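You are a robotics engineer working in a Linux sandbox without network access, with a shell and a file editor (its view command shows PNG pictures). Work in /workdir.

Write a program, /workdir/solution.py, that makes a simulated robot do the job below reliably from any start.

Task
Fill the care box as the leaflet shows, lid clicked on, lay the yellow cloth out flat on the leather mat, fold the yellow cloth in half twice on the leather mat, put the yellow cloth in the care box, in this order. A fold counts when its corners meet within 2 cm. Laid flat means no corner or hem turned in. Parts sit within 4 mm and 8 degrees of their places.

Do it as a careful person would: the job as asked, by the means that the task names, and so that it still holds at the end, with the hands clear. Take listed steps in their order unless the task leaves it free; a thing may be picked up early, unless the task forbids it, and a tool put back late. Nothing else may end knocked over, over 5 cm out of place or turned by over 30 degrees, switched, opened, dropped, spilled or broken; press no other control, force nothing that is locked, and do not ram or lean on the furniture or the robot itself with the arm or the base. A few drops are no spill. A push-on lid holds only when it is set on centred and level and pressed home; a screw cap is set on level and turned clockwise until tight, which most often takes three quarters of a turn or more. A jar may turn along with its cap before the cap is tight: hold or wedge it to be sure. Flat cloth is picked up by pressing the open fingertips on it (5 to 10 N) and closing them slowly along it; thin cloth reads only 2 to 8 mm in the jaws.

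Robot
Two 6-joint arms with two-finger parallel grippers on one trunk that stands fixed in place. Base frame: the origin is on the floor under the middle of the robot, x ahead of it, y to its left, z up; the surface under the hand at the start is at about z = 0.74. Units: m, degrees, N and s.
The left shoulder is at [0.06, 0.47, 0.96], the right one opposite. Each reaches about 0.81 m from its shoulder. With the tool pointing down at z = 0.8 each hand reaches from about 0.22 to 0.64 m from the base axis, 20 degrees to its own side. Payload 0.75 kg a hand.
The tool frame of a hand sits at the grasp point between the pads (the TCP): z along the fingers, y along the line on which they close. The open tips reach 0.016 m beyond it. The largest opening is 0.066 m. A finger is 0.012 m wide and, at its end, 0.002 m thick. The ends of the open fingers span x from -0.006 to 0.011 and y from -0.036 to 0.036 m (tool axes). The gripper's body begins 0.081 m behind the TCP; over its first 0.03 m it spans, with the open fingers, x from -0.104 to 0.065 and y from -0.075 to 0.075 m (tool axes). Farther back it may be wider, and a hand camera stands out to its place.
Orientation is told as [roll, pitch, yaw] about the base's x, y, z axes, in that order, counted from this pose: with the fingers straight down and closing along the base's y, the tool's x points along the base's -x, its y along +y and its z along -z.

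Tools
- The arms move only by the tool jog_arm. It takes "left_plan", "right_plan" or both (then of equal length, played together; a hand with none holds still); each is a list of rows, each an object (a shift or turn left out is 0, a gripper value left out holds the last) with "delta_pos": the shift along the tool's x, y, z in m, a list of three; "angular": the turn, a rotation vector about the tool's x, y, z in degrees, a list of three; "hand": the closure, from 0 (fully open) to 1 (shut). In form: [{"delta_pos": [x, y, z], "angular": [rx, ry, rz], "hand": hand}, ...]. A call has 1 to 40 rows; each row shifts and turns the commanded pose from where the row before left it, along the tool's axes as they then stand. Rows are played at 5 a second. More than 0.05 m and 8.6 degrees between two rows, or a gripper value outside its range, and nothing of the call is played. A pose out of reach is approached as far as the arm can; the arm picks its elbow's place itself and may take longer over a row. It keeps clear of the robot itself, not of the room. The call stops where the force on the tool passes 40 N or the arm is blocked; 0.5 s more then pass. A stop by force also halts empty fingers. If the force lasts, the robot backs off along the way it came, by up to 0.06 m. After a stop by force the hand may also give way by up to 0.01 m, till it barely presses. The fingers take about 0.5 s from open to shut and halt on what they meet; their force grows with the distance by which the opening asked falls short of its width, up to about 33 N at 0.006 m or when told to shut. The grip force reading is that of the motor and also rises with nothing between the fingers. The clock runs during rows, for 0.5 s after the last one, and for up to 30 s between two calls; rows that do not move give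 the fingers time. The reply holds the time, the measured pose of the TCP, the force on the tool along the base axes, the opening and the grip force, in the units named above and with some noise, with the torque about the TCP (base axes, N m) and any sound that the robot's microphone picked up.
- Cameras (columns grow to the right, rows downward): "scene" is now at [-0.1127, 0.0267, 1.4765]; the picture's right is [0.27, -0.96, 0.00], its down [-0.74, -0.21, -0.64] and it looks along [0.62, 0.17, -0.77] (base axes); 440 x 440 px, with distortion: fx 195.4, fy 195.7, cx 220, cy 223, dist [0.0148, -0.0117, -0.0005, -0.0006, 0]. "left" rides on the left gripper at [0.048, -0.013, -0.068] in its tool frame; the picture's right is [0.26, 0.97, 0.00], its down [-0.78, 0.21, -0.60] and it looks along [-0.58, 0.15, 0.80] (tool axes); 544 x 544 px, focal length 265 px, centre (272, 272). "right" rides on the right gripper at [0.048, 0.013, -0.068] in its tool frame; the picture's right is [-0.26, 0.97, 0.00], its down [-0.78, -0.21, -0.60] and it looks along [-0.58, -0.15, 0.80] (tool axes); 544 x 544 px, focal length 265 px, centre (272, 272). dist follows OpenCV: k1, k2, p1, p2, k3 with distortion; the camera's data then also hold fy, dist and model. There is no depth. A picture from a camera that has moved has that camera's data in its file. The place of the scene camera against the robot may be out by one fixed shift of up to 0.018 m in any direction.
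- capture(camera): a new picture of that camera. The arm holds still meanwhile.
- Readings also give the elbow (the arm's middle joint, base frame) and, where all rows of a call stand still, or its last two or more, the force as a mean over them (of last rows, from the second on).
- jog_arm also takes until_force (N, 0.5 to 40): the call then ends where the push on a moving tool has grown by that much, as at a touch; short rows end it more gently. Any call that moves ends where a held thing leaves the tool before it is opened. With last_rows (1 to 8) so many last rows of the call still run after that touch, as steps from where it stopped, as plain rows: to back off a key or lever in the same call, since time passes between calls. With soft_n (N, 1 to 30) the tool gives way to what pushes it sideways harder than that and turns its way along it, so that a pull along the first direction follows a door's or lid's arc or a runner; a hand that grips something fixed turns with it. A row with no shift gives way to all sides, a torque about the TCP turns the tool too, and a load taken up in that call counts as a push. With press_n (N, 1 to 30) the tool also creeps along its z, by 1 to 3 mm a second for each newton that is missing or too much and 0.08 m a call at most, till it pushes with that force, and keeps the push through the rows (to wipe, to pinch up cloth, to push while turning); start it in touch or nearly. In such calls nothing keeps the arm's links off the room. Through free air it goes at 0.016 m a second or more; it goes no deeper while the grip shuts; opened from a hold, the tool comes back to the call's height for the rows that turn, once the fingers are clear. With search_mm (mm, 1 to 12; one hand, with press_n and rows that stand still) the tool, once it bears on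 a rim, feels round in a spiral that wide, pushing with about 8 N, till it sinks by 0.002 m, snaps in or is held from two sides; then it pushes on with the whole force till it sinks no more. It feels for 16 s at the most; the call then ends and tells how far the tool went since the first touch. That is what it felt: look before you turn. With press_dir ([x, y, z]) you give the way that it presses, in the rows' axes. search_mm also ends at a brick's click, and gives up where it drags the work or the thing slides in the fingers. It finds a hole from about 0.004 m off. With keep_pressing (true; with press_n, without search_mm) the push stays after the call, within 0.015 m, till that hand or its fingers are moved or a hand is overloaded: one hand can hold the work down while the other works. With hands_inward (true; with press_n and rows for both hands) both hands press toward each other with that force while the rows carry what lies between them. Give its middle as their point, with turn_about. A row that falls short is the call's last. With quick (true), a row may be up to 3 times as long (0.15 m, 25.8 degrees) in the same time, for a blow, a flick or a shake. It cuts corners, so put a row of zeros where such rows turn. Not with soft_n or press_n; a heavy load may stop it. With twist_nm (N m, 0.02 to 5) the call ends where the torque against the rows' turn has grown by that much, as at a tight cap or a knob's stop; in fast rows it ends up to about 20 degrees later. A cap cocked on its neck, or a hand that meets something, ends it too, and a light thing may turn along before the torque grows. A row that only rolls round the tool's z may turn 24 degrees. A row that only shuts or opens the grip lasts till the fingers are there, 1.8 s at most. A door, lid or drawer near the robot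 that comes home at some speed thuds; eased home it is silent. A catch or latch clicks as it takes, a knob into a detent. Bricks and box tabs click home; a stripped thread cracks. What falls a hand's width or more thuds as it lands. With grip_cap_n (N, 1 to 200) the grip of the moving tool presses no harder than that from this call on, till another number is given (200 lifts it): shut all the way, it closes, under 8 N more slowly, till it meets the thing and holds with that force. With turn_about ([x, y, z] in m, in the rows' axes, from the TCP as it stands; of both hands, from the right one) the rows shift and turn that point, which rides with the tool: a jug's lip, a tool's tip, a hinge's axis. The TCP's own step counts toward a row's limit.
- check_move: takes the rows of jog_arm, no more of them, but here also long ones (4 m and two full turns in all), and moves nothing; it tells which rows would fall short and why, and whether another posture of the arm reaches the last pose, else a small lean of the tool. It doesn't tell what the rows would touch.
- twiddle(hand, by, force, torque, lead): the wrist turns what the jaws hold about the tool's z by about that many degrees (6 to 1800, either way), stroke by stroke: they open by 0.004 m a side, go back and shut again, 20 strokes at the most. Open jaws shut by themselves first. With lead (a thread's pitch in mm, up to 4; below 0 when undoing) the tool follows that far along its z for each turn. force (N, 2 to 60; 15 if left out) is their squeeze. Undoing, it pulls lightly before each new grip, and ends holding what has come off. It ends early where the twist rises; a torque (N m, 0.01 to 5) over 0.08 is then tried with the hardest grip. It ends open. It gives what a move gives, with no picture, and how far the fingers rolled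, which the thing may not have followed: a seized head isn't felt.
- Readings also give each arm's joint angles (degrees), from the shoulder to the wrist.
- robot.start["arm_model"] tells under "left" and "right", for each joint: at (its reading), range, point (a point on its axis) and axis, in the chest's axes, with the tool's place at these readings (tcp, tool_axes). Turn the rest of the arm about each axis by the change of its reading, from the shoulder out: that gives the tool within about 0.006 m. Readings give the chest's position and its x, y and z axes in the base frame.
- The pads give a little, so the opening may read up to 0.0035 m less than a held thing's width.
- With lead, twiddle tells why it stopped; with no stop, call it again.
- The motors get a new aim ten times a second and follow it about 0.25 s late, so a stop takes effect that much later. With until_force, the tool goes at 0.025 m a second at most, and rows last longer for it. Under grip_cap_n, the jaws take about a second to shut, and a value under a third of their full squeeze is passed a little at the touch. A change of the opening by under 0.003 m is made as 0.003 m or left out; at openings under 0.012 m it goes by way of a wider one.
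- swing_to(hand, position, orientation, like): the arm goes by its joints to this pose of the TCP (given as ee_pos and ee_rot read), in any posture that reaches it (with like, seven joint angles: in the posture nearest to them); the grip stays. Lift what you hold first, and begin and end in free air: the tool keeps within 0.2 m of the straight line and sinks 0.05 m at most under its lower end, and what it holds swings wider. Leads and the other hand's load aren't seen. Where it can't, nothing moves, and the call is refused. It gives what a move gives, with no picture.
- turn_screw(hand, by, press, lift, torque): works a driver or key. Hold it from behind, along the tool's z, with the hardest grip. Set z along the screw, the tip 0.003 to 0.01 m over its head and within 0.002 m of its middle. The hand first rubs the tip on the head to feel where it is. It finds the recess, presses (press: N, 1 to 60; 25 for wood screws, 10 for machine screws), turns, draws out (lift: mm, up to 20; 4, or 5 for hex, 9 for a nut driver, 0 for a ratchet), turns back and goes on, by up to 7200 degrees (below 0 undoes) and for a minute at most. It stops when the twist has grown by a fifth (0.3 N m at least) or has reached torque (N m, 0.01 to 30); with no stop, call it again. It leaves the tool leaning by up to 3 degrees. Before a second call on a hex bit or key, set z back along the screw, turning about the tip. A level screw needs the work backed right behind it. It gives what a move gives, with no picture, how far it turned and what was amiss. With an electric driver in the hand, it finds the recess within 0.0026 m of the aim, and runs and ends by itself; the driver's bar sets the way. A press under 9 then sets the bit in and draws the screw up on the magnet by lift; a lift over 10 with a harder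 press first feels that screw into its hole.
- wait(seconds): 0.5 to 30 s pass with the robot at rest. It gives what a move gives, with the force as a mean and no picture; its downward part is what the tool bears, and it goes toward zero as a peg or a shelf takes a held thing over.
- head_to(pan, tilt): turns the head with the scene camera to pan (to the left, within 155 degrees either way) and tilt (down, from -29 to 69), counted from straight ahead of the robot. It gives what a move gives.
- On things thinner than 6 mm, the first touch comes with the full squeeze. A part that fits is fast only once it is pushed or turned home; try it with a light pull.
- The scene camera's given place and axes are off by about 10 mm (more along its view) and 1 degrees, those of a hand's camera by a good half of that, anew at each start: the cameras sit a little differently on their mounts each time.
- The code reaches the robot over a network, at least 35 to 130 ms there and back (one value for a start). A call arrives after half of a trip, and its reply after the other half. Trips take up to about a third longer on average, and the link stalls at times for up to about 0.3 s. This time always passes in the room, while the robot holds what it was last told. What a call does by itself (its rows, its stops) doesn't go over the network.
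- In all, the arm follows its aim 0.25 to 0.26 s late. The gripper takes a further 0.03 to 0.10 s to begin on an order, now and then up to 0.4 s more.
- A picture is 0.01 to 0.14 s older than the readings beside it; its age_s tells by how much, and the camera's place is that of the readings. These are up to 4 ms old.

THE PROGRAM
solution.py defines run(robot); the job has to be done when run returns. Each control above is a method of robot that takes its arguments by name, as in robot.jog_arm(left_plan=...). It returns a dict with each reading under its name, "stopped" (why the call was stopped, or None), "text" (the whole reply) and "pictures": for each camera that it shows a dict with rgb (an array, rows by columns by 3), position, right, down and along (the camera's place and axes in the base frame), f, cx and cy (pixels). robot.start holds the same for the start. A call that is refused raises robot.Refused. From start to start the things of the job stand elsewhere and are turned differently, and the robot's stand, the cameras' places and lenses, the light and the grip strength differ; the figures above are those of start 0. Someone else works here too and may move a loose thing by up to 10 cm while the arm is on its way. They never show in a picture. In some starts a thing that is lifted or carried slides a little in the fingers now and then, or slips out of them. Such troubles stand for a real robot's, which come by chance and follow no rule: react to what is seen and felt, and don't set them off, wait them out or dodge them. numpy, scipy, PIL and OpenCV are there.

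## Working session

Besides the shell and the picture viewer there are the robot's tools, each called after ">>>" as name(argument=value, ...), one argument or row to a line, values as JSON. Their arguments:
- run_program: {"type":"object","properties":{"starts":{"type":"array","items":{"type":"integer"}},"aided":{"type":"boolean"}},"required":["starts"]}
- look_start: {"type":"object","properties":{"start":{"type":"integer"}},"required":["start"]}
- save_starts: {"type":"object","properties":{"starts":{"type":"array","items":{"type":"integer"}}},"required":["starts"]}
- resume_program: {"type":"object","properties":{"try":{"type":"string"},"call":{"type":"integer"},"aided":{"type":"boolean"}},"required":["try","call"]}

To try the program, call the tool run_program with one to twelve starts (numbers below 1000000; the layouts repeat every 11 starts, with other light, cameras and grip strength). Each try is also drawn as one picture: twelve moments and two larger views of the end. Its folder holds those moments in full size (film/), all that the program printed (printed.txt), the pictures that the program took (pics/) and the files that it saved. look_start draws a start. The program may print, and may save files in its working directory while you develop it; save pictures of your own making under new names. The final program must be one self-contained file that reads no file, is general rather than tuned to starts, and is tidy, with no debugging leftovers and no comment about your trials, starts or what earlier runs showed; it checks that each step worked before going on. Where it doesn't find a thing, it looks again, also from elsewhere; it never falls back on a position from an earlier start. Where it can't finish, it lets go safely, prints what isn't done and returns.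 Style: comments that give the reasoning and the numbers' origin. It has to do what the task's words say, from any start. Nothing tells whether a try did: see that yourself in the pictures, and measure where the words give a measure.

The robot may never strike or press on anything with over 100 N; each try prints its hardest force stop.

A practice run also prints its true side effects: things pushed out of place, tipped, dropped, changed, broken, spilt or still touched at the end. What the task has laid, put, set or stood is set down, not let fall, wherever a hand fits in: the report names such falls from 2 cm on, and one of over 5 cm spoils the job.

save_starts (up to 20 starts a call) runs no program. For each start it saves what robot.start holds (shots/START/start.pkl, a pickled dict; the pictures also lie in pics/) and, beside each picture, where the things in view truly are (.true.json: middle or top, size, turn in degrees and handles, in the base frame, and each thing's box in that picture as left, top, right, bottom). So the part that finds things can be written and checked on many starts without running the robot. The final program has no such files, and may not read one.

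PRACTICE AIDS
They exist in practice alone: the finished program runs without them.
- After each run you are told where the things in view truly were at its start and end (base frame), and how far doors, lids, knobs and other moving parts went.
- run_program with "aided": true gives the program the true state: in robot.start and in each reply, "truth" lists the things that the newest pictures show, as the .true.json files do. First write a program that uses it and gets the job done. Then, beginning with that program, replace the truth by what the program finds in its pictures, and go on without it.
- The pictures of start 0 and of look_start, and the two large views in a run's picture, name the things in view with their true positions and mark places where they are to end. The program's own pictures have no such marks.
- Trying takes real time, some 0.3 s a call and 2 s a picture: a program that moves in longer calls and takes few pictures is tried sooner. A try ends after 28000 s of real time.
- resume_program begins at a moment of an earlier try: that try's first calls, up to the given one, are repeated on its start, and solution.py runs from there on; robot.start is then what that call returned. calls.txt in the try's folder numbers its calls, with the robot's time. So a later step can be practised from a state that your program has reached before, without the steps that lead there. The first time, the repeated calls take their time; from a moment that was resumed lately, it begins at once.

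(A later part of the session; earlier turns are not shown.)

```bash
cd /workdir; cat src/b_motion.py; cat src/a_geometry.py
```

```text
# ----------------------------------------------------------------------------
# Arms
# ----------------------------------------------------------------------------
CLEAR_Z = 0.86       # the TCP, and a part that it holds, pass over all that lies about
PARKED = {"left": np.array([0.33, 0.47, 1.08]), "right": np.array([0.33, -0.42, 1.08])}


class Arm:
    """Closed-form model of one arm, and its true pose against the read one.

    The link sizes are those of robot.start["arm_model"].  The true joint angles
    differ from the read ones by an offset each, and the fingers sit a little off
    the TCP; `offsets` holds these nine numbers, which are fitted to pictures.
    """

    UPPER, UPPER_SKEW = np.hypot(0.06, 0.3), np.degrees(np.arctan2(0.06, 0.3))
    FORE, HAND = 0.3, 0.2
    REACH = 0.588        # shoulder to wrist; straight is 0.606, where the arm is limp

    def __init__(self, side, start):
        self.side = side
        self.sign = -1.0 if side == "left" else 1.0      # the arms mirror each other
        self.shoulder = np.add(start["arm_model"][side]["point"][1], start["chest position"]).round(3)
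        self.offsets = np.zeros(9)

    def forward(self, q):
        base = about_z(self.sign * q[0])
        fore = base @ about_y(q[1] + q[2])
        axes = fore @ about_z(self.sign * q[3]) @ about_y(q[4]) @ about_z(self.sign * q[5])
        elbow = self.shoulder + self.UPPER * (base @ about_y(q[1] + self.UPPER_SKEW))[:, 2]
        return elbow + self.FORE * fore[:, 2] + self.HAND * axes[:, 2], axes

    def stretch(self, pos, axes):
        """Distance from the shoulder to the wrist."""
        return norm(pos - self.HAND * axes[:, 2] - self.shoulder)

    def inverse(self, pos, axes):
        """Joint angles with the elbow up and the forearm rolled by less than a quarter turn."""
        wrist = pos - self.HAND * axes[:, 2] - self.shoulder
        a, b = self.UPPER, self.FORE
        bend = np.arccos(np.clip((wrist @ wrist - a * a - b * b) / (2 * a * b), -1, 1))
        upper = np.degrees(np.arctan2(np.hypot(wrist[0], wrist[1]), wrist[2])
                           - np.arctan2(b * np.sin(bend), a + b * np.cos(bend)))
        bend = np.degrees(bend)
        m = (about_z(bearing(wrist)) @ about_y(upper + bend)).T @ axes
        roll = wrap(bearing(m[:, 2]), 180)
        m = about_z(-roll) @ m
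        return np.array([self.sign * bearing(wrist), upper - self.UPPER_SKEW, bend + self.UPPER_SKEW,
                         self.sign * roll, bearing([m[2, 2], m[0, 2]]), self.sign * bearing([m[1, 1], m[1, 0]])])

    def shifted(self, pos, axes, by):
        """The pose after each joint has turned `by` further."""
        q = self.inverse(pos, axes)
        (p0, a0), (p1, a1) = self.forward(q), self.forward(q + by)
        return pos + p1 - p0, a1 @ a0.T @ axes

    def true_pose(self, pos, axes):
        pos, axes = self.shifted(pos, axes, self.offsets[:6])
        return pos + axes @ self.offsets[6:], axes

    def read_pose(self, pos, axes):
        return self.shifted(pos - axes @ self.offsets[6:], axes, -self.offsets[:6])

    def outward(self, pos):
        """Bearing of a place from the shoulder."""
        return bearing(np.asarray(pos)[:2] - self.shoulder[:2])

    def reaches(self, pos, axes):
        """Within reach, with some degrees to spare.  The wrist may be straight only in the arm's plane."""
        q = self.inverse(pos, axes)
        return (0.2 < self.stretch(pos, axes) <= self.REACH and q[1] < 69 and q[4] < 120 and abs(q[5]) < 168
                and abs(q[3]) < (70 if q[4] > 15 else 3))

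    def leaning(self, tip, yaw, level=False, least=0.0, reach=REACH):
        """The most upright tool axes that bring the fingertips to `tip`.

        With `level` the hand leans about its closing line only, so that both
        fingertips are equally high.
        """
        toward = self.outward(tip)
        if level:
            toward = yaw if abs(wrap(yaw - toward)) <= 90 else yaw + 180
        for tilt in np.arange(least, 70, 1.0):
            axes = attitude(yaw, tilt, toward)
            pos = tip - TIP * axes[:, 2]
            if self.stretch(pos, axes) <= reach and self.inverse(pos, axes)[1] < 67:
                break
        return axes


class Body:
    """Moves the hands between true poses.

    jog_arm takes steps from the commanded pose, so that pose is tracked here.
    Each joint's command leads the way it goes by its friction (`lead`, -1 to 1),
    and carries a `trim` for what the readings show to be left over.
    """

    def __init__(self, robot):
        self.robot = robot
        self.state, self.heard = robot.start, ""
        self.arms = {h: Arm(h, robot.start) for h in HANDS}
        self.command, self.aim, self.trim, self.lead, self.angles, self.pressed_at = {}, {}, {}, {}, {}, {}
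        for hand in HANDS:
            self.resync(hand)

    def reading(self, hand):
        turn = Rotation.from_euler("xyz", self.state[hand + "_ee_rot"], degrees=True)
        return np.array(self.state[hand + "_ee_pos"]), turn.as_matrix() @ FINGERS_DOWN

    def pose(self, hand):
        return self.arms[hand].true_pose(*self.reading(hand))

    def fingertips(self, hand):
        pos, axes = self.pose(hand)
        return pos + TIP * axes[:, 2]

    def width(self, hand):
        return self.state[hand + "_width"]

    def resync(self, hand):
        """After a stop the command stands where the tool does."""
        self.command[hand] = self.reading(hand)
        self.aim[hand] = self.pose(hand)
        self.angles[hand] = self.arms[hand].inverse(*self.reading(hand))
        self.trim[hand], self.lead[hand], self.pressed_at[hand] = np.zeros(6), np.zeros(6), np.inf

    def line(self, hand, start, goal, step, turn=7.0, count=None):
        """Poses along a straight line; the roll goes the way the wrist can turn."""
        arm, ends = self.arms[hand], []
        for pos, axes in (start, goal):
            yaw, tilt, toward = attitude_parts(axes)
            out = arm.outward(pos - arm.HAND * axes[:, 2])
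            ends.append(np.r_[pos, out + wrap(yaw - out), tilt * heading(toward)[:2]])
        gap = ends[1] - ends[0]
        count = count or int(np.ceil(max(norm(gap[:3]) / step, norm(gap[3:]) / turn, 1)))
        points = [ends[0] + gap * k / count for k in range(1, count + 1)]
        return [(v[:3], attitude(v[3], norm(v[4:]), bearing(v[4:]))) for v in points]

    def rows(self, hand, poses):
        """jog_arm rows for true poses; advances the tracked command."""
        arm, trim, rows = self.arms[hand], self.trim[hand], []
        for pos, axes in poses:
            self.aim[hand] = (pos, axes)
            pos, axes = arm.read_pose(pos, axes)
            angles = arm.inverse(pos, axes) + trim
            self.lead[hand] = np.clip(self.lead[hand] + wrap(angles - self.angles[hand]) / 0.2, -1, 1)
            self.angles[hand] = angles
            # The shoulder's friction and sag grow with the load, so with the reach.
            out = norm((pos - arm.shoulder)[:2])
            friction = np.array([0.08, 0.1 + 1.1 * out, 0.2, 0.15, 0.15, 0.05])
            sag = np.array([0, max(2.4 * out - 0.55, 0), 0, 0, 0, 0])
            pos, axes = arm.shifted(pos, axes, trim + self.lead[hand] * friction - sag)
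            beyond = arm.stretch(pos, axes) - 0.600      # a command out of reach would be lost
            if beyond > 0:
                pos = pos - beyond * unit(pos - arm.HAND * axes[:, 2] - arm.shoulder)
            last_pos, last_axes = self.command[hand]
            shift, turn = last_axes.T @ (pos - last_pos), rot_vec(last_axes.T @ axes)
            shift *= min(1.0, 0.049 / max(norm(shift), 1e-9))         # a row's limits
            turn *= min(1.0, np.radians(8.4) / max(norm(turn), 1e-9))
            self.command[hand] = (last_pos + last_axes @ shift, last_axes @ rot(turn))
            rows.append({"delta_pos": shift.tolist(), "angular": np.degrees(turn).tolist()})
        return rows

    def play(self, plans, **options):
        """Plays rows for one or both hands.  Returns why it was stopped, if it was."""
        count = max(len(rows) for rows in plans.values())
        for first in range(0, count, 40):
            size = min(40, count - first)
            call = {h + "_plan": (rows[first:first + size] + [{}] * size)[:size] for h, rows in plans.items()}
            self.state = self.robot.jog_arm(**call, **options)
            self.heard += self.state.get("heard") or ""
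            if self.state["stopped"]:
                break
        for hand in plans:
            height = self.pose(hand)[0][2]
            sunk = (height - self.aim[hand][0][2]) * UP
            if self.state["stopped"] or norm(self.command[hand][0] - self.reading(hand)[0] + sunk) > 0.04:
                self.resync(hand)
            elif "press_n" in options or height > self.pressed_at[hand] + 0.005:
                # A press moves the command down by itself; how far past the contact shows once the hand has risen.
                self.command[hand] = self.command[hand][0] + sunk, self.command[hand][1]
                self.pressed_at[hand] = np.inf
                if "press_n" in options:
                    self.aim[hand], self.pressed_at[hand] = raised(self.aim[hand], sunk[2]), height
                    self.angles[hand] = self.arms[hand].inverse(*self.arms[hand].read_pose(*self.aim[hand])) + self.trim[hand]
        return self.state["stopped"]

    def move(self, hand, *way, step=0.04, opening=None, **options):
        """Moves one hand through (position, axes) way points."""
        poses = []
        for pos, axes in way:
            start = poses[-1] if poses else self.aim[hand]
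            poses += self.line(hand, start, (np.asarray(pos, float), axes), step)
        rows = self.rows(hand, poses)
        if opening is not None:
            rows[0]["hand"] = 1 - opening / MAX_OPEN
        return self.play({hand: rows}, **options)

    def shift(self, hand, by, **options):
        pos, axes = self.aim[hand]
        return self.move(hand, (pos + by, axes), **options)

    def move_both(self, *way, step=0.03, **options):
        """Moves both hands in step through {hand: (position, axes)} way points."""
        poses, last = {h: [] for h in HANDS}, dict(self.aim)
        for goal in way:
            goal = {h: (np.asarray(goal[h][0], float), goal[h][1]) for h in HANDS}
            count = max(len(self.line(h, last[h], goal[h], step)) for h in HANDS)
            for hand in HANDS:
                poses[hand] += self.line(hand, last[hand], goal[hand], step, count=count)
            last = goal
        return self.play({h: self.rows(h, poses[h]) for h in HANDS}, **options)

    def settle(self, *hands, within=0.0015, tries=4):
        """Trims the command until the hands are read at their aims."""
        for _ in range(tries):
            plans = {}
            for hand in hands:
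                arm, (pos, axes), (now, now_axes) = self.arms[hand], self.aim[hand], self.pose(hand)
                if norm(pos - now) > within or norm(rot_vec(axes @ now_axes.T)) > 7 * within:
                    miss = wrap(arm.inverse(pos, axes) - arm.inverse(now, now_axes))
                    self.trim[hand] = np.clip(self.trim[hand] + 0.8 * miss, -4, 4)
                    plans[hand] = self.rows(hand, [self.aim[hand]])
            if not plans:
                return
            self.play(plans)

    def set_opening(self, hands, opening, rows=1, **options):
        plans = {}
        for hand in hands:
            widths = np.linspace(self.width(hand), opening, rows + 1)[1:]
            plans[hand] = [{"hand": float(np.clip(1 - w / MAX_OPEN, 0, 1))} for w in widths]
        return self.play(plans, **options)

    def shut(self, hand, force):
        """Closes the fingers and returns the width of what they meet."""
        self.play({hand: [{"hand": 1.0}]}, grip_cap_n=force)
        self.play({hand: [{}]})
        return self.width(hand)

    def press(self, hand, force, rows, **options):
        """Plays rows while the hand presses straight down."""
        down = self.reading(hand)[1].T @ -UP
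        return self.play({hand: rows}, press_n=force, press_dir=down.tolist(), **options)

    def lower(self, hand, pose, above=0.004, within=0.001):
        """Comes down to a pose, squaring up the hand a little above it."""
        stopped = self.move(hand, raised(pose, above), step=0.02)
        self.settle(hand, within=within)
        return stopped or self.move(hand, pose, step=0.006)

    def back_off(self, *hands):
        """Lets go without flinging anything, and rises clear."""
        for hand in hands:
            self.set_opening([hand], min(self.width(hand) + 0.014, MAX_OPEN))
            if self.aim[hand][0][2] < CLEAR_Z - 0.01:
                self.move(hand, (at_height(self.aim[hand][0], CLEAR_Z), self.aim[hand][1]), step=0.02)
        self.set_opening(hands, MAX_OPEN, grip_cap_n=200)

    def travel(self, hand, pos, axes, **options):
        """Goes to a pose by way of a height that clears everything on the table."""
        (now, now_axes), way = self.aim[hand], []
        if norm((pos - now)[:2]) > 0.03 or norm(rot_vec(now_axes.T @ axes)) > 0.3:
            if now[2] < CLEAR_Z - 0.01:
                way.append((at_height(now, CLEAR_Z), now_axes))
            if pos[2] < CLEAR_Z - 0.01:
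                way.append((at_height(pos, CLEAR_Z), axes))
        return self.move(hand, *way, (pos, axes), **options)

    def park(self, *hands):
        """Takes the hands out of the scene camera's view of the table."""
        plans = {}
        for hand in hands or HANDS:
            (now, now_axes), goal = self.aim[hand], (PARKED[hand], attitude(0))
            if norm(now - goal[0]) > 0.03:
                above = (at_height(now, max(now[2], CLEAR_Z + 0.04)), now_axes)
                plans[hand] = self.rows(hand, self.line(hand, self.aim[hand], above, 0.04)
                                        + self.line(hand, above, goal, 0.045))
        if plans:
            self.play(plans)


import copy
import itertools

import cv2
import numpy as np
from scipy import ndimage
from scipy.optimize import least_squares
from scipy.spatial.transform import Rotation

# ----------------------------------------------------------------------------
# Geometry helpers.  Lengths are metres, angles degrees unless a name says rad.
# ----------------------------------------------------------------------------
UP = np.array([0.0, 0.0, 1.0])
FINGERS_DOWN = np.diag([-1.0, 1.0, -1.0])      # tool axes at roll, pitch, yaw = 0
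HANDS = ("left", "right")
TIP = 0.016                                    # fingertips beyond the TCP
PAD = np.array([0.004, 0.0, TIP])              # the middle between the fingertips, in tool axes
MAX_OPEN = 0.066


class Trouble(Exception):
    """A step cannot be finished."""


class Miss(Exception):
    """One attempt at a step went wrong; the step is begun again."""


def rot(vec_rad):
    """Rotation matrix of a rotation vector."""
    x, y, z = vec_rad
    angle = np.sqrt(x * x + y * y + z * z)
    if angle < 1e-12:
        return np.eye(3)
    k = np.array([[0, -z, y], [z, 0, -x], [-y, x, 0]]) / angle
    return np.eye(3) + np.sin(angle) * k + (1 - np.cos(angle)) * k @ k


def rot_vec(matrix):
    return Rotation.from_matrix(matrix).as_rotvec()


def about_z(deg):
    c, s = np.cos(np.radians(deg)), np.sin(np.radians(deg))
    return np.array([[c, -s, 0], [s, c, 0], [0, 0, 1.0]])


def about_y(deg):
    c, s = np.cos(np.radians(deg)), np.sin(np.radians(deg))
    return np.array([[c, 0, s], [0, 1.0, 0], [-s, 0, c]])


def heading(deg):
    """Level unit vector."""
    return about_z(deg)[:, 0]


def bearing(vec):
    return np.degrees(np.arctan2(vec[1], vec[0]))


def wrap(deg, period=360.0):
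    return (deg + period / 2) % period - period / 2


def norm(vec):
    return float(np.linalg.norm(vec))


def unit(vec):
    return np.asarray(vec, float) / max(norm(vec), 1e-12)


def at_height(point, z):
    return np.array([point[0], point[1], z])


def attitude(yaw, tilt=0.0, toward=0.0):
    """Tool axes: turned by yaw, then leant so that the fingers point `toward`."""
    return about_z(toward) @ about_y(-tilt) @ about_z(yaw - toward) @ FINGERS_DOWN


def attitude_parts(axes):
    """The inverse of attitude()."""
    tilt = np.degrees(np.arccos(np.clip(-axes[2, 2], -1, 1)))
    toward = bearing(axes[:, 2])
    upright = about_z(toward) @ about_y(tilt) @ about_z(-toward) @ axes
    return bearing(-upright[:, 0]), tilt, toward


def at_tips(point, axes):
    """The pose that has its fingertips at a point."""
    return np.asarray(point, float) - axes @ PAD, axes


def raised(pose, by):
    return pose[0] + by * UP, pose[1]
```

```bash
cd /workdir; cat src/g_cloth_vision.py src/f_eyes.py; cat dev/t_all.py dev/t_sp.py dev/t_f2.py dev/tv.py dev/cn.sh dev/lib.py
```

```text
# ----------------------------------------------------------------------------
# Seeing the cloth
# ----------------------------------------------------------------------------
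CLOTH_SIDE = 0.298
CORNER_WAYS = np.array([[-1, -1, 0], [1, -1, 0], [1, 1, 0], [-1, 1, 0]])     # near right, far right, far left, near left


class Corner:
    """A corner of the cloth: its tip and the directions of its two hems, anticlockwise."""

    def __init__(self, tip, hems, lengths):
        self.tip, self.hems, self.lengths = tip, hems, lengths
        self.inward = unit(hems[0] + hems[1])


def outlines(mask, area):
    """The outlines of a mask's patches, anticlockwise, a point to the millimetre."""
    found = []
    for contour in cv2.findContours(np.uint8(mask > 0.5), cv2.RETR_EXTERNAL, cv2.CHAIN_APPROX_NONE)[0]:
        if cv2.contourArea(contour) * area.cell ** 2 > 0.03 ** 2:
            cols, rows = contour[::-1, 0].T
            points = ndimage.gaussian_filter1d(area.place(rows, cols), 1.0, axis=0, mode="wrap")
            run = np.r_[0, np.cumsum(np.linalg.norm(np.diff(points, axis=0), axis=1))]
            along = np.arange(0, run[-1], 0.001)
            points = np.stack([np.interp(along, run, points[:, i]) for i in (0, 1)], 1)
            found.append(points if cv2.contourArea(np.float32(points), oriented=True) > 0 else points[::-1])
    return found


def cross(a, b):
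    return a[..., 0] * b[..., 1] - a[..., 1] * b[..., 0]


def inner_angles(points, arm):
    """The angle at each point of an outline, between the points `arm` millimetres before and after it."""
    ahead, behind = np.roll(points, -arm, 0) - points, np.roll(points, arm, 0) - points
    return np.degrees(np.arctan2(cross(ahead, behind), (ahead * behind).sum(1))) % 360


def seen_corners(view, area, z):
    """Sharp, roughly square corners with straight sides in the cloth's outline."""
    corners = []
    hidden = view.flatten(view.mask("dark") * (1 - view.mask("cloth")) - 1, area, z) > -0.5
    hidden = cv2.dilate(cv2.morphologyEx(np.uint8(hidden), cv2.MORPH_OPEN, np.ones((7, 7))), np.ones((7, 7)))
    for points in outlines(view.flatten(view.mask("cloth"), area, z), area):
        seen = area.look_up(hidden, points) == 0
        angle = inner_angles(points, 14)
        for i in np.flatnonzero((angle == ndimage.minimum_filter1d(angle, 21, mode="wrap")) & (angle < 125)):
            if not seen[np.arange(i - 16, i + 17) % len(points)].all():
                continue
            lines, lengths = [], []
            for way in (1, -1):
                side = points[(i + way * np.arange(3, 150)) % len(points)]
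                middle = side[:20].mean(0)
                along = np.linalg.svd(side[:20] - middle)[2][0]
                along *= np.sign(along @ (middle - points[i]))
                astray = abs(cross(along, side - middle)) > 0.001 + 0.00012 * np.arange(len(side))
                lengths.append(0.003 + 0.001 * np.argmax(np.r_[astray, True]))
                lines.append((middle, along))
            (p, a), (q, b) = lines
            if min(lengths) > 0.018 and 55 < np.degrees(np.arctan2(cross(a, b), a @ b)) < 120:
                tip = p + a * cross(q - p, b) / cross(a, b)
                if norm(tip - points[i]) < 0.004:
                    corners.append(Corner(at_height(tip, z), [at_height(a, 0), at_height(b, 0)], lengths))
    return corners


class Sheet:
    """The cloth's outline from above, taken as a quadrilateral."""

    def __init__(self, views, area, z):
        weights = [cv2.erode(view.shows(area, z), np.ones((9, 9))) for view in views]
        mask = sum(w * view.flatten(view.mask("cloth"), area, z) for w, view in zip(weights, views))
        patches = outlines(cv2.GaussianBlur(mask / (sum(weights) + 1e-6), (0, 0), 1.0), area)
        if not patches:
            raise Miss("the cloth is not to be seen")
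        flat = np.float32(max(patches, key=len))
        self.outline = np.c_[flat, np.full(len(flat), z)]
        moments = cv2.moments(flat * 1000)
        self.share = moments["m00"] / (1000 * CLOTH_SIDE) ** 2          # of the whole cloth's area
        self.centre = np.array([moments["m10"] / moments["m00"] / 1000, moments["m01"] / moments["m00"] / 1000, z])
        self.yaw = wrap(cv2.minAreaRect(flat * 1000)[2], 90)
        self.ahead, self.left = heading(self.yaw), heading(self.yaw + 90)
        farthest = (self.outline @ about_z(self.yaw) @ CORNER_WAYS.T).argmax(0)
        self.corners, self.angles = self.outline[farthest], inner_angles(flat, 25)[farthest]
        self.sides = np.linalg.norm(np.roll(self.corners, -1, 0) - self.corners, axis=1)
        self.diagonals = np.linalg.norm(self.corners[:2] - self.corners[2:], axis=1)

    def is_rectangle(self, depth, width, within):
        return (abs(self.sides - [depth, width, depth, width]).max() < within
                and abs(self.diagonals - np.hypot(depth, width)).max() < 1.2 * within)

    def edge(self, point, outward):
        """Where the line through a point leaves the outline, in the direction `outward`."""
        near = self.outline[abs(cross(outward, self.outline - point)) < 0.006]
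        beyond = (near - point) @ outward
        if not len(near):
            raise Miss("the cloth is out of shape")
        return at_height(point, self.centre[2]) + outward * np.median(beyond[beyond > beyond.max() - 0.01])
class Eyes:
    """Takes pictures and finds the things of the job in them."""

    def __init__(self, body):
        self.body = body
        pictures = body.robot.start["pictures"]
        self.cameras = {h: Camera(pictures[h], body.arms[h], body.reading(h)) for h in HANDS}
        self.cameras["scene"] = Camera(pictures["scene"])
        self.mat = self.box = None

    def shoot(self, name):
        if name in HANDS:                       # the hand creeps on a little after a move
            self.body.play({name: [{}] * 2})
        return View(self.body.robot.capture(camera=name)["pictures"][name], self.cameras[name])

    def overview(self):
        self.body.park()
        return self.shoot("scene")

    def viewpoint(self, hand, target, distance, yaw, tilt=0.0, floor=0.1):
        """A pose from which the hand camera sees `target` above the fingers, or None."""
        arm = self.body.arms[hand]
        sight = unit([-0.27, -0.07 * arm.sign, 0.96])        # towards the picture's upper middle
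        for tilt in np.arange(tilt, 56, 3.0):
            axes = attitude(yaw, tilt, arm.outward(target))
            pos = target - axes @ (distance * sight + self.cameras[hand].in_tool()[0])
            pos[2] = max(pos[2], TABLE_Z + floor)
            if arm.reaches(pos, axes) and pos[0] < 0.6:      # the leaflets stand beyond x = 0.72
                return pos, axes
        return None

    def look(self, hand, target, distance, yaw=None, **limits):
        yaw = self.body.arms[hand].outward(target) if yaw is None else yaw
        pose = self.viewpoint(hand, np.asarray(target, float), distance, yaw, **limits)
        if pose is None:
            return None
        self.body.travel(hand, *pose)
        return self.shoot(hand)

    def survey(self):
        """Calibrates both arms and all cameras on the mat and the box."""
        body = self.body
        body.park()
        body.set_opening(HANDS, MAX_OPEN)
        for pan, tilt in ((12, 53), (16, 50), (8, 56), (20, 55)):
            body.state = body.robot.head_to(pan=pan, tilt=tilt)
            scene = self.shoot("scene")
            learn_grey([scene])
            mat, box = rough_mat(scene), rough_box(scene)
            if mat is None or box is None:
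                continue
            views = {"scene": [scene]}
            for hand, target in (("left", (mat[:3] + box[:3]) / 2), ("right", mat[:3] - [0, 0.08, 0])):
                out = body.arms[hand].outward(target)
                # Each joint has to take well-spread angles for its offset to show.
                found = [self.look(hand, target, distance, out + turn, tilt=lean) for turn, lean, distance in (
                    (-140, 25, 0.3), (-85, -12, 0.22), (-45, 30, 0.3), (0, -12, 0.3), (10, 30, 0.24),
                    (60, 0, 0.2), (95, 30, 0.32), (140, 0, 0.24))]
                views[hand] = [view for view in found if view]
                learn_grey(views[hand])
                body.park()
            again = self.shoot("scene")
            moved = [now is None or norm(now[:2] - then[:2]) > 0.01 or abs(wrap(now[3] - then[3])) > 4
                     for now, then in ((rough_mat(again), mat), (rough_box(again), box))]
            if any(moved):
                continue
            self.mat, self.box, share = calibrate(self.cameras, views, mat, box)
            for hand in HANDS:
                body.resync(hand)
            if min(share.values()) > 0.7:
                return
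        raise Trouble("the mat and the box were not found")

    def fit_box(self, view, box, least=15):
        """The box in a hand's picture, within some millimetres of `box`, or None if too little of it agrees."""
        box = prior = np.array([*box[:2], self.mat[2] + BOX_HEIGHT - 0.0015, box[3], 0, 0])
        for reach in (12, 6, 3):
            edges = box_edges(view, box, reach)
            box = solve(box, prior, 3 * np.array([0.004, 0.004, 0.001, 1, 0.2, 0.2]),
                        [(range(6), lambda values: edges.misses(view, values))], 0.2 * reach)
        fits = abs(edges.misses(view, box)) < 1.2
        return box if fits.sum() > least and fits.mean() > 0.6 else None

    def find_box(self):
        """Finds the box in the scene picture and measures it with the left hand's camera."""
        for turn in (0, -60, 60):
            box = rough_box(self.overview())
            if box is not None:
                view = self.look("left", box[:3], 0.3, self.body.arms["left"].outward(box) + turn)
                box = self.fit_box(view, BOX.align(view, box, 0.016, 3)[1], least=60) if view else None
            if box is not None:
                self.box = box
                return box
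        raise Trouble("the box was not found")

    def ground(self, point):
        """The height of what a thing stands on at this place."""
        def within(thing, middle, size):
            return (abs(((np.array(point[:2]) - thing[:2]) @ about_z(thing[3])[:2, :2]) - middle) < size / 2).all()
        if within(self.box, 0, BOX_SIZE):
            return self.box[2] - (BOX_HEIGHT - BOX_FLOOR) * within(self.box, TRAY, TRAY_SIZE)
        return self.mat[2] - MAT_THICK * (not within(self.mat, 0, MAT_SIZE))

    def wide_views(self):
        views = []
        for hand, target, yaws in (("right", [0.55, -0.12], (0, 70)), ("left", [0.55, 0.12], (-20,)),
                                   ("left", [0.45, 0.45], (0,))):
            views += [self.look(hand, at_height(target, TABLE_Z), 0.33, yaw) for yaw in yaws]
            self.body.park()
        return [view for view in views if view]

    def candidates(self, part, views, count=3):
        """The likeliest places of a part, on the table or on the box, best first."""
        area, found = Area((0.26, -0.42), (0.74, 0.68), 0.0015), []
        for z in (self.mat[2] + part.height, self.box[2] + part.height):
            weights = [cv2.erode(view.shows(area, z), np.ones((31, 31))) for view in views]
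            score = sum(w * part.match(view, area, z) for w, view in zip(weights, views)) / (sum(weights) + 0.3)
            for cell in np.argwhere((score == ndimage.maximum_filter(score, 41)) & (score > 0.1)):
                place = area.place(*cell)
                if abs(self.ground(place) + part.height - z) < 0.01:
                    found.append((score[tuple(cell)], np.array([*place, self.ground(place) + part.height, 0, 0, 0])))
        places = [place for _, place in sorted(found, key=lambda f: -f[0])[:count]]
        if part.length:                         # the way it points, from the spread of its colour
            for place in places:
                near = Area.around(place, 0.08, 0.002)
                mask = sum(view.flatten(view.mask("brush"), near, place[2] - 0.008) for view in views)
                spread = np.cov(near.points(0)[..., :2].reshape(-1, 2).T, aweights=mask.ravel() ** 2 + 1e-9)
                place[3] = bearing(np.linalg.eigh(spread)[1][:, 1])
        return places

    def identify(self, part, view, near):
        """The part's form (a brush may have fallen) and place in a close picture, or None."""
        area, best = Area.around(near, 0.11, 0.0015), (0.0, None)
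        score = part.match(view, area, near[2]) * (np.linalg.norm(area.points(near[2]) - near[:3], axis=2) < 0.05)
        spot = area.place(*np.unravel_index(score.argmax(), score.shape))
        forms = ((BRUSH, 180), (FALLEN_BRUSH, 360)) if part.length else ((part, 1),)
        ground, lifts = self.ground(spot), [0]
        if sample(view.mask("cloth"), view.project(circle(spot, 0.045, ground, 24)[0])).mean() > 0.4:
            lifts += [0.008, 0.016, 0.024]      # it may lie on the cloth,
        if ground > self.mat[2] + 0.01:
            lifts += [-0.009, -0.017, 0.011]    # in a recess, or on the tin
        for lift in lifts:
            for form, turn in forms:
                place, share = form.measure(view, at_height(spot, ground + form.height + lift), 0.035, range(0, turn, 4))
                share *= form.looks_right(view, place)
                if share > best[0] + 0.1 * (lift != 0):
                    best = share, (form, place)
            if best[0] > 0.7:
                break
        self.best=best[0]
        return best[1] if best[0] > (0.7 if part is TIN else 0.45) else None
from ex import *
def tr(x,tag):
    """true corners by the newest picture"""
    if not x.r.truth: return
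    c=[o for o in x.r.truth if o['name']=='yellow cloth']
    if not c: return note('TRUE',tag,'unseen')
    c=c[0]; C=np.array(c['own_corners'])
    g=lambda i,j:((C[i]-C[j])[:2]*1000).round().astype(int).tolist()
    note('TRUE',tag,(C*1000).round().astype(int).tolist(),c.get('lies_open'),c.get('top_z'),'' if tag=='flat' else [g(0,3),g(1,2)]+([] if tag=='once' else [g(0,1),g(3,2)]))
def kit(x):
    k=Kit(x.b,x.e)
    for part in (TIN,LID,BRUSH):
        k.fill(part); note('IN',part.name)
    x.b.park(); note('KIT DONE')
def cloth(x,first=0,last=9):
    c=Cloth(x.b,x.e); s=None
    if first<=0: s=c.lay_out(); tr(x,'flat')
    if first<=1<=last: s=c.fold_once(s or c.look(c.middle,0.42)); tr(x,'once')
    if first<=2<=last: s=c.fold_twice(s or c.look(c.middle,0.34,0.001)); tr(x,'twice')
    if first<=3<=last: c.stow(s or c.look(c.middle+[0,0.07,0],0.28,0.004)); tr(x,'in')
    x.b.park()
from t_all import *
def go(x):
    c=Cloth(x.b,x.e); b=x.b
    C=quiet(x); C[:,2]=c.z; s=c.flatten(C[3],C[2])
    s=c.fold_once(s); tr(x,'once'); s=c.fold_twice(s); tr(x,'twice'); c.stow(s); tr(x,'in'); b.park()
from t_all import *
def go(x):
    c=Cloth(x.b,x.e); b=x.b; J=nextjob(); c.__dict__.update(J)
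    s=c.look(c.middle,0.34,0.001); tell('once',s); s=c.fold_twice(s); tr(x,'twice')
    if J.get('go'): c.stow(s); tr(x,'in')
    b.park()
"""top views: tv.py RUN[,RUN] 'indices or tag-substring' [cols] [x0 y0 x1 y1 cell]"""
import sys; sys.path.insert(0,'/workdir/dev')
from lib import *
a=sys.argv; box=[float(v) for v in a[4:9]] if len(a)>4 else [0.22,-0.02,0.66,0.42,0.0013]
ims=[];lab=[]
for r in a[1].split(','):
    r=glob.glob(f'/workdir/runs/{r}*')[0].split('/')[-1]; d,V=views(r); start=int(r.split('start')[1]); dy=0.05*(start%11==8)
    for h in HANDS:
        pass
    idx=eval(a[2]) if a[2][0] in '[r' and a[2][-1] in '])' else [i for i,p in enumerate(d['pics']) if any(t in p['tag'] for t in a[2].split('|')) and p['cam']!='scene' and not(i+1<len(d['pics']) and d['pics'][i+1]['tag']==p['tag'] and d['pics'][i+1]['n']-p['n']<=3)]
    for i in idx:
        if not -len(d['pics'])<=i<len(d['pics']): continue
        v=V(i); A=Area((box[0],box[1]+dy),(box[2],box[3]+dy),box[4]); im=np.clip(v.flatten(v.rgb,A,d['cal']['mat'][2]+0.001),0,255).astype(np.uint8)[::-1,::-1,::-1].copy()
        t=[o for o in d['pics'][i]['truth'] or [] if o['name']=='yellow cloth']
        if t:
            m=d['cal']['mat']
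            for k,c in enumerate(t[0]['own_corners']):
                p=placed(m,np.array(c)-[0.455,0.195+dy,0.742]); q=np.array(A.shape)-1-(p[:2]-A.low)/A.cell
                cv2.circle(im,(int(q[1]),int(q[0])),2,(255,0,0),-1); cv2.putText(im,'ABCD'[k],(int(q[1])+3,int(q[0])-3),0,0.4,(255,0,0),1)
        ims.append(im); lab.append(f"{r[:3]}_{start} {i} n{d['pics'][i]['n']}")
mont(ims,'/workdir/dev/m.png',cols=int(a[3]) if len(a)>3 else 5,size=ims[0].shape[1::-1],labels=lab); print(len(ims))
#!/bin/bash
# cloth notes: cn.sh RUN [pattern]
for f in /workdir/runs/$1*/notes.txt; do echo "== $f" | sed 's/.workdir.runs.//'; (grep -q 'KIT DONE' $f && sed -n '/KIT DONE/,$p' $f || cat $f) | grep -v '^  File\|^    [a-z~^]\|^ *[~^]*$\| seen \|Traceback\|TEXT' | grep -E "${2:-.}" | cut -c1-${3:-170}; done
import sys,pickle,time,glob
import builtins
REC=[None]
def note(*a):
    with open('notes.txt','a') as f: builtins.print(REC[0].n if REC[0] else '',*a,file=f)
def probe(tag):
    r=REC[0]; r.tag='probe '+tag; r.capture(camera='scene'); r.tag=''
    c=[o for o in r.truth or [] if o['name']=='yellow cloth']
    if c: note('   P',tag,(np.array(c[0]['own_corners'])*1000).round().astype(int).tolist(),c[0].get('lies_open'))
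def tell(tag,s):
    mm=lambda a:(1000*np.array(a)).round().astype(int).tolist()
    c=[o for o in REC[0].truth or [] if o['name']=='yellow cloth']; t=''
    if c:
        c=c[0]; C=np.array(c['own_corners'])[:,:2]; d=np.linalg.norm(C[:,None]-C,axis=2); u=np.sort(d[np.triu_indices(4,1)])
        t='TRUE %s z%d '%(c.get('lies_open'),1000*c['top_z'])+str(mm(u if tag=='flat' else u[:2] if tag=='once' else u))
    note(tag,'%.3f'%s.share,mm(s.sides),mm(s.diagonals),s.angles.round().astype(int).tolist(),mm(s.centre[:2]),round(s.yaw),t)
for f in sorted(glob.glob('/workdir/src/[a-y]_*.py')): exec(compile(open(f).read(),f,'exec'))
np.set_printoptions(precision=3,suppress=True,linewidth=200)
sys.path.insert(0,'/workdir/dev')
from mont import mont
def load(run): return pickle.load(open(glob.glob(f'/workdir/runs/{run}/data.pkl')[0],'rb'))
def T(truth,name): return [o for o in truth if o['name']==name][0]
def rd(st,h): return np.array(st[h+'_ee_pos']),Rotation.from_euler('xyz',st[h+'_ee_rot'],degrees=True).as_matrix()@FINGERS_DOWN
def setup(d):
    st=d['start']; arms={h:Arm(h,st) for h in HANDS}
    cams={h:Camera(st['pictures'][h],arms[h],rd(st,h)) for h in HANDS}; cams['scene']=Camera(st['pictures']['scene'])
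    return arms,cams
def draw(view,pts=(),scale=2,cols=((0,255,0),(0,0,255),(255,0,0),(255,255,0))):
    im=cv2.resize(np.clip(view.rgb[...,::-1],0,255).astype(np.uint8),None,fx=scale,fy=scale,interpolation=cv2.INTER_CUBIC)
    for P,c in zip(pts,cols):
        for p in np.reshape(P,(-1,2)):
            if np.all(abs(p)<2000): cv2.circle(im,tuple(np.round(((p+0.5)*scale-0.5)*16).astype(int)),int(12*scale**0.5),c,-1,cv2.LINE_AA,4)
    return im
def views(run):
    d=load(run); arms,cams=setup(d); c=d['cal']
    for h in HANDS: arms[h].offsets=c['off'][h]
    for n,(a,b,m) in c['cams'].items(): cams[n].error=a; cams[n].grey=b; cams[n].mount=m
    for h in HANDS:
        P=[p for p in d['pics'][:18] if p['cam']==h]
        if len(P)>5: cams[h].fingers=cv2.dilate(np.float32(np.max([p['rgb'] for p in P],0).mean(2)<0.5*cams[h].grey[2]),np.ones((9,9)))
    return d,(lambda i:View(d['pics'][i],cams[d['pics'][i]['cam']]))

def tpose(d,i,name,start):
    t=[o for o in d['pics'][i]['truth'] if o['name']==name]
    if not t: return None
    t=t[0]; m=d['cal']['mat']; p=at_height(t['centre'],t['foot_top_z'][1])-[0.455,0.195+0.05*(start%11==8),0.742]
    return np.r_[placed(m,p),t['yaw']+m[3],t['tilt'],0]

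def tpose_(t,d,start):
    m=d['cal']['mat']; return placed(m,at_height(t['centre'],t['foot_top_z'][1])-[0.455,0.195+0.05*(start%11==8),0.742])
```

```bash
cd /workdir; sed -n '/^def main/,$p' dev/ex.py; grep -n "def quiet" -A12 dev/ex.py; grep -n "def nextjob" -A14 dev/ex.py; ls runs | tail -20; cat runs/071_start2/notes.txt | tail -30 | cut -c1-260
```

```text
def main(go,**k):
    def run(robot):
        x=X(robot,**k)
        try: go(x)
        except Exception as e: note(traceback.format_exc()); print(repr(e))
        finally: x.save()
    return run
def pinch(x,h,p,yaw,w=0.036,zt=0.741,press=6,n=6,cap=False,R=None,least=0,roll=0,sweep=0,soft=None,tag='',gcap=200,wend=0.0):
    b=x.b; A=b.arms[h]; A.REACH=0.575; pos,R=x.P(h,at_height(p,zt),yaw,R=R,level=True,least=least); del A.REACH
    R=R@rot([np.radians(roll-sweep),0,0]); cx=0.004-0.0045*np.clip(R[2,0]/0.15,-1,1); pos=at_height(p,zt)-TIP*R[:,2]-cx*R[:,0]
    b.travel(h,pos+0.03*UP,R,opening=w); b.move(h,(pos+0.012*UP,R),step=0.02); b.settle(h,within=0.001,tries=3)
    b.move(h,(pos+0.001*UP,R),step=0.01)
    o=dict(press_n=press,press_dir=(R.T@-UP).tolist())
    if soft: o['soft_n']=soft
    b.play({h:[{}]*5},**o)
    a=b.pose(h)[1]; t0=b.fingertips(h)+cx*a[:,0]; F=b.state[h+'_wrist_force'][2]
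    if cap==True: x.cap(h,'pressed')
    o.pop('soft_n',0); w0=b.width(h)
    rows=[{'hand':float(1-(wend+(w0-wend)*(1-k/n))/MAX_OPEN)} for k in range(1,n+1)]; o['grip_cap_n']=gcap
    if sweep:
        for r in rows[:n*2//3]: r['angular']=[2*sweep/(n*2//3),0,0]
        o['turn_about']=[0,0,TIP]
    if b.play({h:rows},**o): b.play({h:[rows[-1],{}]},**o)
    a2=b.pose(h)[1]
    print(x.r.n,tag,h[0],'tilt %.0f roll %.1f>%.1f'%(attitude_parts(R)[1],-np.degrees(a[2,1]),-np.degrees(a2[2,1])),(1000*(t0-at_height(p,zt))).round().astype(int),'F',F,'W',b.width(h),b.state[h+'_finger_force'])
    if cap: x.cap(h,tag or 'closed')
    return 0.0007<b.width(h)<0.025
def tipdir(x,view,c,z=0.742,r=0.03):
    """dev: direction in which the corner at c points, from the cloth mask"""
    a=np.arange(0,360,3.); P=at_height(c,z)+r*np.stack([heading(t) for t in a]); m=sample(view.mask('cloth'),view.project(P))
    v=(m[:,None]*np.stack([heading(t) for t in a])).sum(0); return bearing(-v),m.mean()*360
def pickyaw(x,h,p,d):
    out=x.b.arms[h].outward(p); return min((d+180,d),key=lambda y:abs(wrap(y-out))-(40 if y==d+180 else 0))
def release(x,hands,w=0.03,up=0.05):
    b=x.b; b.set_opening(hands,w,3)
    b.play({h:b.rows(h,b.line(h,b.aim[h],(b.aim[h][0]+up*UP,b.aim[h][1]),0.015)) for h in hands})

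def getcorner(x,h,c,dist=0.22):
    v=x.e.look(h,at_height(c,0.742),dist); cs=seen_corners(v,Area.around(c,0.12,0.0007),0.742)
    k=min(cs,key=lambda k:norm((k.tip-at_height(c,0.742))[:2])); print('corner',k.tip,[round(bearing(a)) for a in k.hems],np.round(k.lengths,3)); return k
def hempinch(x,h,k,i,w=0.05,along=None,inn=0.012,**o):
    p=k.tip+(along or w/2+0.009)*k.hems[i]+inn*k.hems[1-i]; yaw=bearing(k.hems[i])+90; out=x.b.arms[h].outward(p)
    yaw=out+wrap(yaw-out,180); return pinch(x,h,p,yaw,w=w,**o)
def two(x,xx,z,yc,d,yl=0,yr=0): return {'left':x.P('left',[xx,yc+d/2,z],yl),'right':x.P('right',[xx,yc-d/2,z],yr)}

def mk(C,i):
    """corner object from true corners"""
    t=at_height(C[i],0.743); return Corner(t,[unit(at_height(C[(i+d)%4]-C[i],0)) for d in(1,-1)],[.3,.3])
def top(x,tag,c=(0.41,0.19),dist=0.42):
    x.b.park('right'); x.r.tag=tag; v=x.e.look('left',at_height(c,0.74),dist,yaw=0,tilt=-8); x.r.tag=''; return v
def slide(x,h,p0,p1,zt=0.744,press=4,w=0.0,yaw=None,tag=''):
    b=x.b; A=b.arms[h]; A.REACH=0.57; p0=at_height(p0,zt); p1=at_height(p1,zt)
    yaw=A.outward(p0) if yaw is None else yaw
    far=max((p0,p1),key=lambda p:norm((p-A.shoulder)[:2])); R=A.leaning(far,yaw,w>0); del A.REACH
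    cx=0.004-0.0045*np.clip(R[2,0]/0.15,-1,1); pos=p0-TIP*R[:,2]-cx*R[:,0]
    b.travel(h,pos+0.03*UP,R,opening=w); b.move(h,(pos+0.008*UP,R),step=0.02); b.settle(h,within=0.002,tries=2); b.move(h,(pos+0.001*UP,R),step=0.01)
    o=dict(press_n=press,press_dir=(R.T@-UP).tolist()); n=int(np.ceil(norm(p1-p0)/0.006))
    b.play({h:[{}]*3+[{'delta_pos':(R.T@(p1-p0)/n).tolist()}]*n},**o)
    t=b.fingertips(h)+cx*R[:,0]; print(x.r.n,tag,'slide miss',(1000*(t-p1)).round(),b.state[h+'_wrist_force'])
    b.shift(h,0.03*UP,step=0.015)
def nextjob():
    f='/workdir/dev/queue.txt'; L=[l for l in open(f).read().split('\n') if l.strip()]
    open(f,'w').write('\n'.join(L[1:])); print('JOB',L[0]); return eval('dict(%s)'%L[0])
def laydown(x,hands,v,theta,L=0.135,end=0.012,drag=0.0,log=True,top=0.165,back=0,th0=0):
    """hands hold a crest; lift, then lay down moving along v"""
    b=x.b; p0={h:(b.fingertips(h),b.pose(h)[1]) for h in hands}; ax=np.cross(UP,v)
    def at(d,z,th=0):
        g={}
        for h in hands:
            R=rot(np.radians(th)*ax)@p0[h][1]; g[h]=(p0[h][0]+(d-back*(z!=top or d!=0))*v+z*UP-TIP*R[:,2],R)
        return g
    def go(*way,step):
        if len(hands)==2: b.move_both(*way,step=step)
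        else: b.move(hands[0],*[w[hands[0]] for w in way],step=step)
    go(at(0,top),step=0.015)
    if log: x.cloth('up')
    go(at(1e-6,top-0.005,th0),*[at(0.01+(L+drag-0.01)*t,L+(end-L)*t,th0+(theta-th0)*t) for t in np.linspace(0,1,6)],step=0.012)
    print('lag',[((b.aim[h][0]-b.pose(h)[0])*1000).round().tolist() for h in hands],[b.width(h) for h in hands])
    if log: x.cloth('down')
def letgo(x,hands,w=0.02,back=0.04):
    b=x.b; b.set_opening(hands,w,3)
    b.play({h:b.rows(h,b.line(h,b.aim[h],(b.aim[h][0]-back*b.aim[h][1][:,2],b.aim[h][1]),0.012)) for h in hands})
def gaps(C,pairs): print('gaps',[((C[i]-C[j])[:2]*1000).round().astype(int).tolist() for i,j in pairs])
def scoop(x,h,p,d,lean=45,w=0.025,run=0.035,before=0.012,press=5,zt=0.742,flip=False,cap=True,close=True,step=0.004,spin=0,tag=''):
    """lower finger slides on the mat along d, starting `before` ahead of edge point p"""
    b=x.b; d=unit(at_height(d,0)); out=b.arms[h].outward(p); yaw=out+wrap(bearing(d)+90-out,180)+180*flip
    R=attitude(yaw+spin,lean,bearing(d)); s=-np.sign(R[2,1])
    off=np.array([0.004,s*(w/2+0.002),TIP]); pos=at_height(p,zt)-before*d-R@off
    b.travel(h,pos+0.02*UP,R,opening=w); b.move(h,(pos+0.008*UP,R),step=0.02); b.settle(h,within=0.002,tries=2); b.move(h,(pos+0.001*UP,R),step=0.01)
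    o=dict(press_n=press,press_dir=(R.T@-UP).tolist()); n=int(np.ceil(run/step))
    b.play({h:[{}]*3+[{'delta_pos':(R.T@d*run/n).tolist()}]*n},**o)
    a,A=b.pose(h); print('scoop',tag,((a+A@off-at_height(p,zt))*1000).round(),b.state[h+'_wrist_force'])
    if cap: x.cap(h,tag)
    if not close: return
    n=4; b.play({h:[{'hand':float(1-w*(1-k/n)/MAX_OPEN),'delta_pos':[0,s*w/2/n*0.9,0]} for k in range(1,n+1)]+[{}]}); print('W',b.width(h)); b.resync(h)

def quiet(x):
    x.cap('scene','q'); return np.array(x.T('yellow cloth')['own_corners'])+x.e.mat[:3]-np.array([0.455,0.195+0.05*(START%11==8),0.742])
def edgegrip(x,h,p,d,w=0.044,gap=0.004,pin=0.0,press=8,zt=0.743,roll=1.5,gcap=5,n=6,flip=False,lean=0,cap=True,tag=''):
    """outer finger on the mat `gap` outside edge point p, inner finger on the cloth; d points inward"""
    b=x.b; A=b.arms[h]; d=unit(at_height(d,0)); out=A.outward(p); yaw=out+wrap(bearing(d)+90-out,180)+180*flip
    c=at_height(p,zt)+(w/2-gap)*d; A.REACH=0.575; R=A.leaning(c,yaw,True,lean); del A.REACH
    R=rot(np.radians(-roll)*np.cross(UP,d))@R; cx=0.004-0.0045*np.clip(R[2,0]/0.15,-1,1); pos=c-TIP*R[:,2]-cx*R[:,0]
    b.travel(h,pos+0.03*UP,R,opening=w); b.move(h,(pos+0.012*UP,R),step=0.02); b.settle(h,within=0.001,tries=3); b.move(h,(pos+0.001*UP,R),step=0.01)
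    o=dict(press_n=press,press_dir=(R.T@-UP).tolist()); b.play({h:[{}]*5},**o); t0=b.fingertips(h)+cx*R[:,0]
    if cap: x.cap(h,'pressed')
    w0=b.width(h); rows=[{'hand':float(1-w0*(1-k/n)/MAX_OPEN),'delta_pos':(R.T@d*pin*w/2/n).tolist()} for k in range(1,n+1)]; o['grip_cap_n']=gcap
    if b.play({h:rows+[{}]},**o): b.play({h:[{'hand':1.0},{}]},**o)
    print(x.r.n,tag,h[0],'tilt %.0f'%attitude_parts(R)[1],(1000*(t0-c)).round(),'moved',(1000*(b.fingertips(h)+cx*R[:,0]-t0)@d).round(),'W',b.width(h),b.state[h+'_finger_force'])
    if cap: x.cap(h,'closed')
    return 0.0007<b.width(h)<0.025
def carry(x,h,p1,R1,height,n=10,step=0.015):
    b=x.b; p0,R0=b.fingertips(h),b.pose(h)[1]; way=[]; rv=rot_vec(R1@R0.T)
    for t in np.linspace(0,1,n+1)[1:]:
        R=rot(rv*t)@R0; p=p0+(p1-p0)*(1-np.cos(np.pi*t))/2+height*np.sin(np.pi*t)*UP; way.append((p-TIP*R[:,2],R))
    return way
def spin(x,h,c0,c1,yaw0,by,w=0.066,press=4,zt=0.75):
    b=x.b; R=attitude(yaw0); pos=at_height(c0,zt)+TIP*UP-0.004*R[:,0]
    b.travel(h,pos+0.03*UP,R,opening=w); b.move(h,(pos+0.008*UP,R),step=0.02); b.settle(h,within=0.002,tries=2); b.move(h,(pos,R),step=0.01)
    n=int(np.ceil(max(abs(by)/6,norm(np.subtract(c1,c0)[:2])/0.006))); rows=[{}]*3; d=at_height(np.subtract(c1,c0),0)/n
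    for k in range(n): rows.append({'delta_pos':(attitude(yaw0+by*k/n).T@d).tolist(),'angular':[0,0,-by/n]})
    b.play({h:rows},press_n=press); print('spin',b.fingertips(h),np.round(attitude_parts(b.pose(h)[1])),b.state[h+'_wrist_force'])
    b.shift(h,0.04*UP,step=0.015)
159:def quiet(x):
160-    x.cap('scene','q'); return np.array(x.T('yellow cloth')['own_corners'])+x.e.mat[:3]-np.array([0.455,0.195+0.05*(START%11==8),0.742])
161-def edgegrip(x,h,p,d,w=0.044,gap=0.004,pin=0.0,press=8,zt=0.743,roll=1.5,gcap=5,n=6,flip=False,lean=0,cap=True,tag=''):
162-    """outer finger on the mat `gap` outside edge point p, inner finger on the cloth; d points inward"""
163-    b=x.b; A=b.arms[h]; d=unit(at_height(d,0)); out=A.outward(p); yaw=out+wrap(bearing(d)+90-out,180)+180*flip
164-    c=at_height(p,zt)+(w/2-gap)*d; A.REACH=0.575; R=A.leaning(c,yaw,True,lean); del A.REACH
165-    R=rot(np.radians(-roll)*np.cross(UP,d))@R; cx=0.004-0.0045*np.clip(R[2,0]/0.15,-1,1); pos=c-TIP*R[:,2]-cx*R[:,0]
166-    b.travel(h,pos+0.03*UP,R,opening=w); b.move(h,(pos+0.012*UP,R),step=0.02); b.settle(h,within=0.001,tries=3); b.move(h,(pos+0.001*UP,R),step=0.01)
167-    o=dict(press_n=press,press_dir=(R.T@-UP).tolist()); b.play({h:[{}]*5},**o); t0=b.fingertips(h)+cx*R[:,0]
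168-    if cap: x.cap(h,'pressed')
169-    w0=b.width(h); rows=[{'hand':float(1-w0*(1-k/n)/MAX_OPEN),'delta_pos':(R.T@d*pin*w/2/n).tolist()} for k in range(1,n+1)]; o['grip_cap_n']=gcap
170-    if b.play({h:rows+[{}]},**o): b.play({h:[{'hand':1.0},{}]},**o)
171-    print(x.r.n,tag,h[0],'tilt %.0f'%attitude_parts(R)[1],(1000*(t0-c)).round(),'moved',(1000*(b.fingertips(h)+cx*R[:,0]-t0)@d).round(),'W',b.width(h),b.state[h+'_finger_force'])
123:def nextjob():
124-    f='/workdir/dev/queue.txt'; L=[l for l in open(f).read().split('\n') if l.strip()]
125-    open(f,'w').write('\n'.join(L[1:])); print('JOB',L[0]); return eval('dict(%s)'%L[0])
126-def laydown(x,hands,v,theta,L=0.135,end=0.012,drag=0.0,log=True,top=0.165,back=0,th0=0):
127-    """hands hold a crest; lift, then lay down moving along v"""
128-    b=x.b; p0={h:(b.fingertips(h),b.pose(h)[1]) for h in hands}; ax=np.cross(UP,v)
129-    def at(d,z,th=0):
130-        g={}
131-        for h in hands:
132-            R=rot(np.radians(th)*ax)@p0[h][1]; g[h]=(p0[h][0]+(d-back*(z!=top or d!=0))*v+z*UP-TIP*R[:,2],R)
133-        return g
134-    def go(*way,step):
135-        if len(hands)==2: b.move_both(*way,step=step)
136-        else: b.move(hands[0],*[w[hands[0]] for w in way],step=step)
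137-    go(at(0,top),step=0.015)
062_start0
062_start2
062_start4
062_start5
062_start6
062_start8
063_start0
064_start2
065_start2
066_start2
067_start2
068_start2
069_start2
070_start2
071_start2
072_start2
073_start2
074_start2
075_start2
076_start2
6 once 0.491 [137, 298, 145, 288] [326, 324] [96, 107, 97, 100] [412, 186] 0 TRUE 0.51 z756 [8, 8]
13    pinch left [ 0.5 -0.1 -0.5] 4
14    width 0.0026
14    held 0.031747906328208224
16    P mid [[476, 337, 743], [433, 197, 843], [449, 193, 834], [473, 330, 743]] 0.32
18    P end [[475, 338, 748], [433, 322, 786], [448, 314, 780], [473, 332, 743]] 0.24
27 twice 0.258 [147, 156, 120, 159] [202, 210] [98, 101, 111, 100] [413, 277] 0 TRUE 0.28 z763 [8, 10, 16, 21, 26, 31]
27 TRUE twice [[476, 339, 743], [462, 361, 746], [466, 352, 753], [473, 332, 743]] 0.28 0.763 [[3, 7], [-4, 9], [14, -22], [7, -20]]
27 Traceback (most recent call last):
  File "/workdir/dev/ex.py", line 66, in run
    try: go(x)
         ~~^^^
  File "/workdir/dev/t_f2.py", line 5, in go
    if J.get('stow'): c.stow(s); tr(x,'in')
                      ~~~~~~^^^
TypeError: 'int' object is not callable
```

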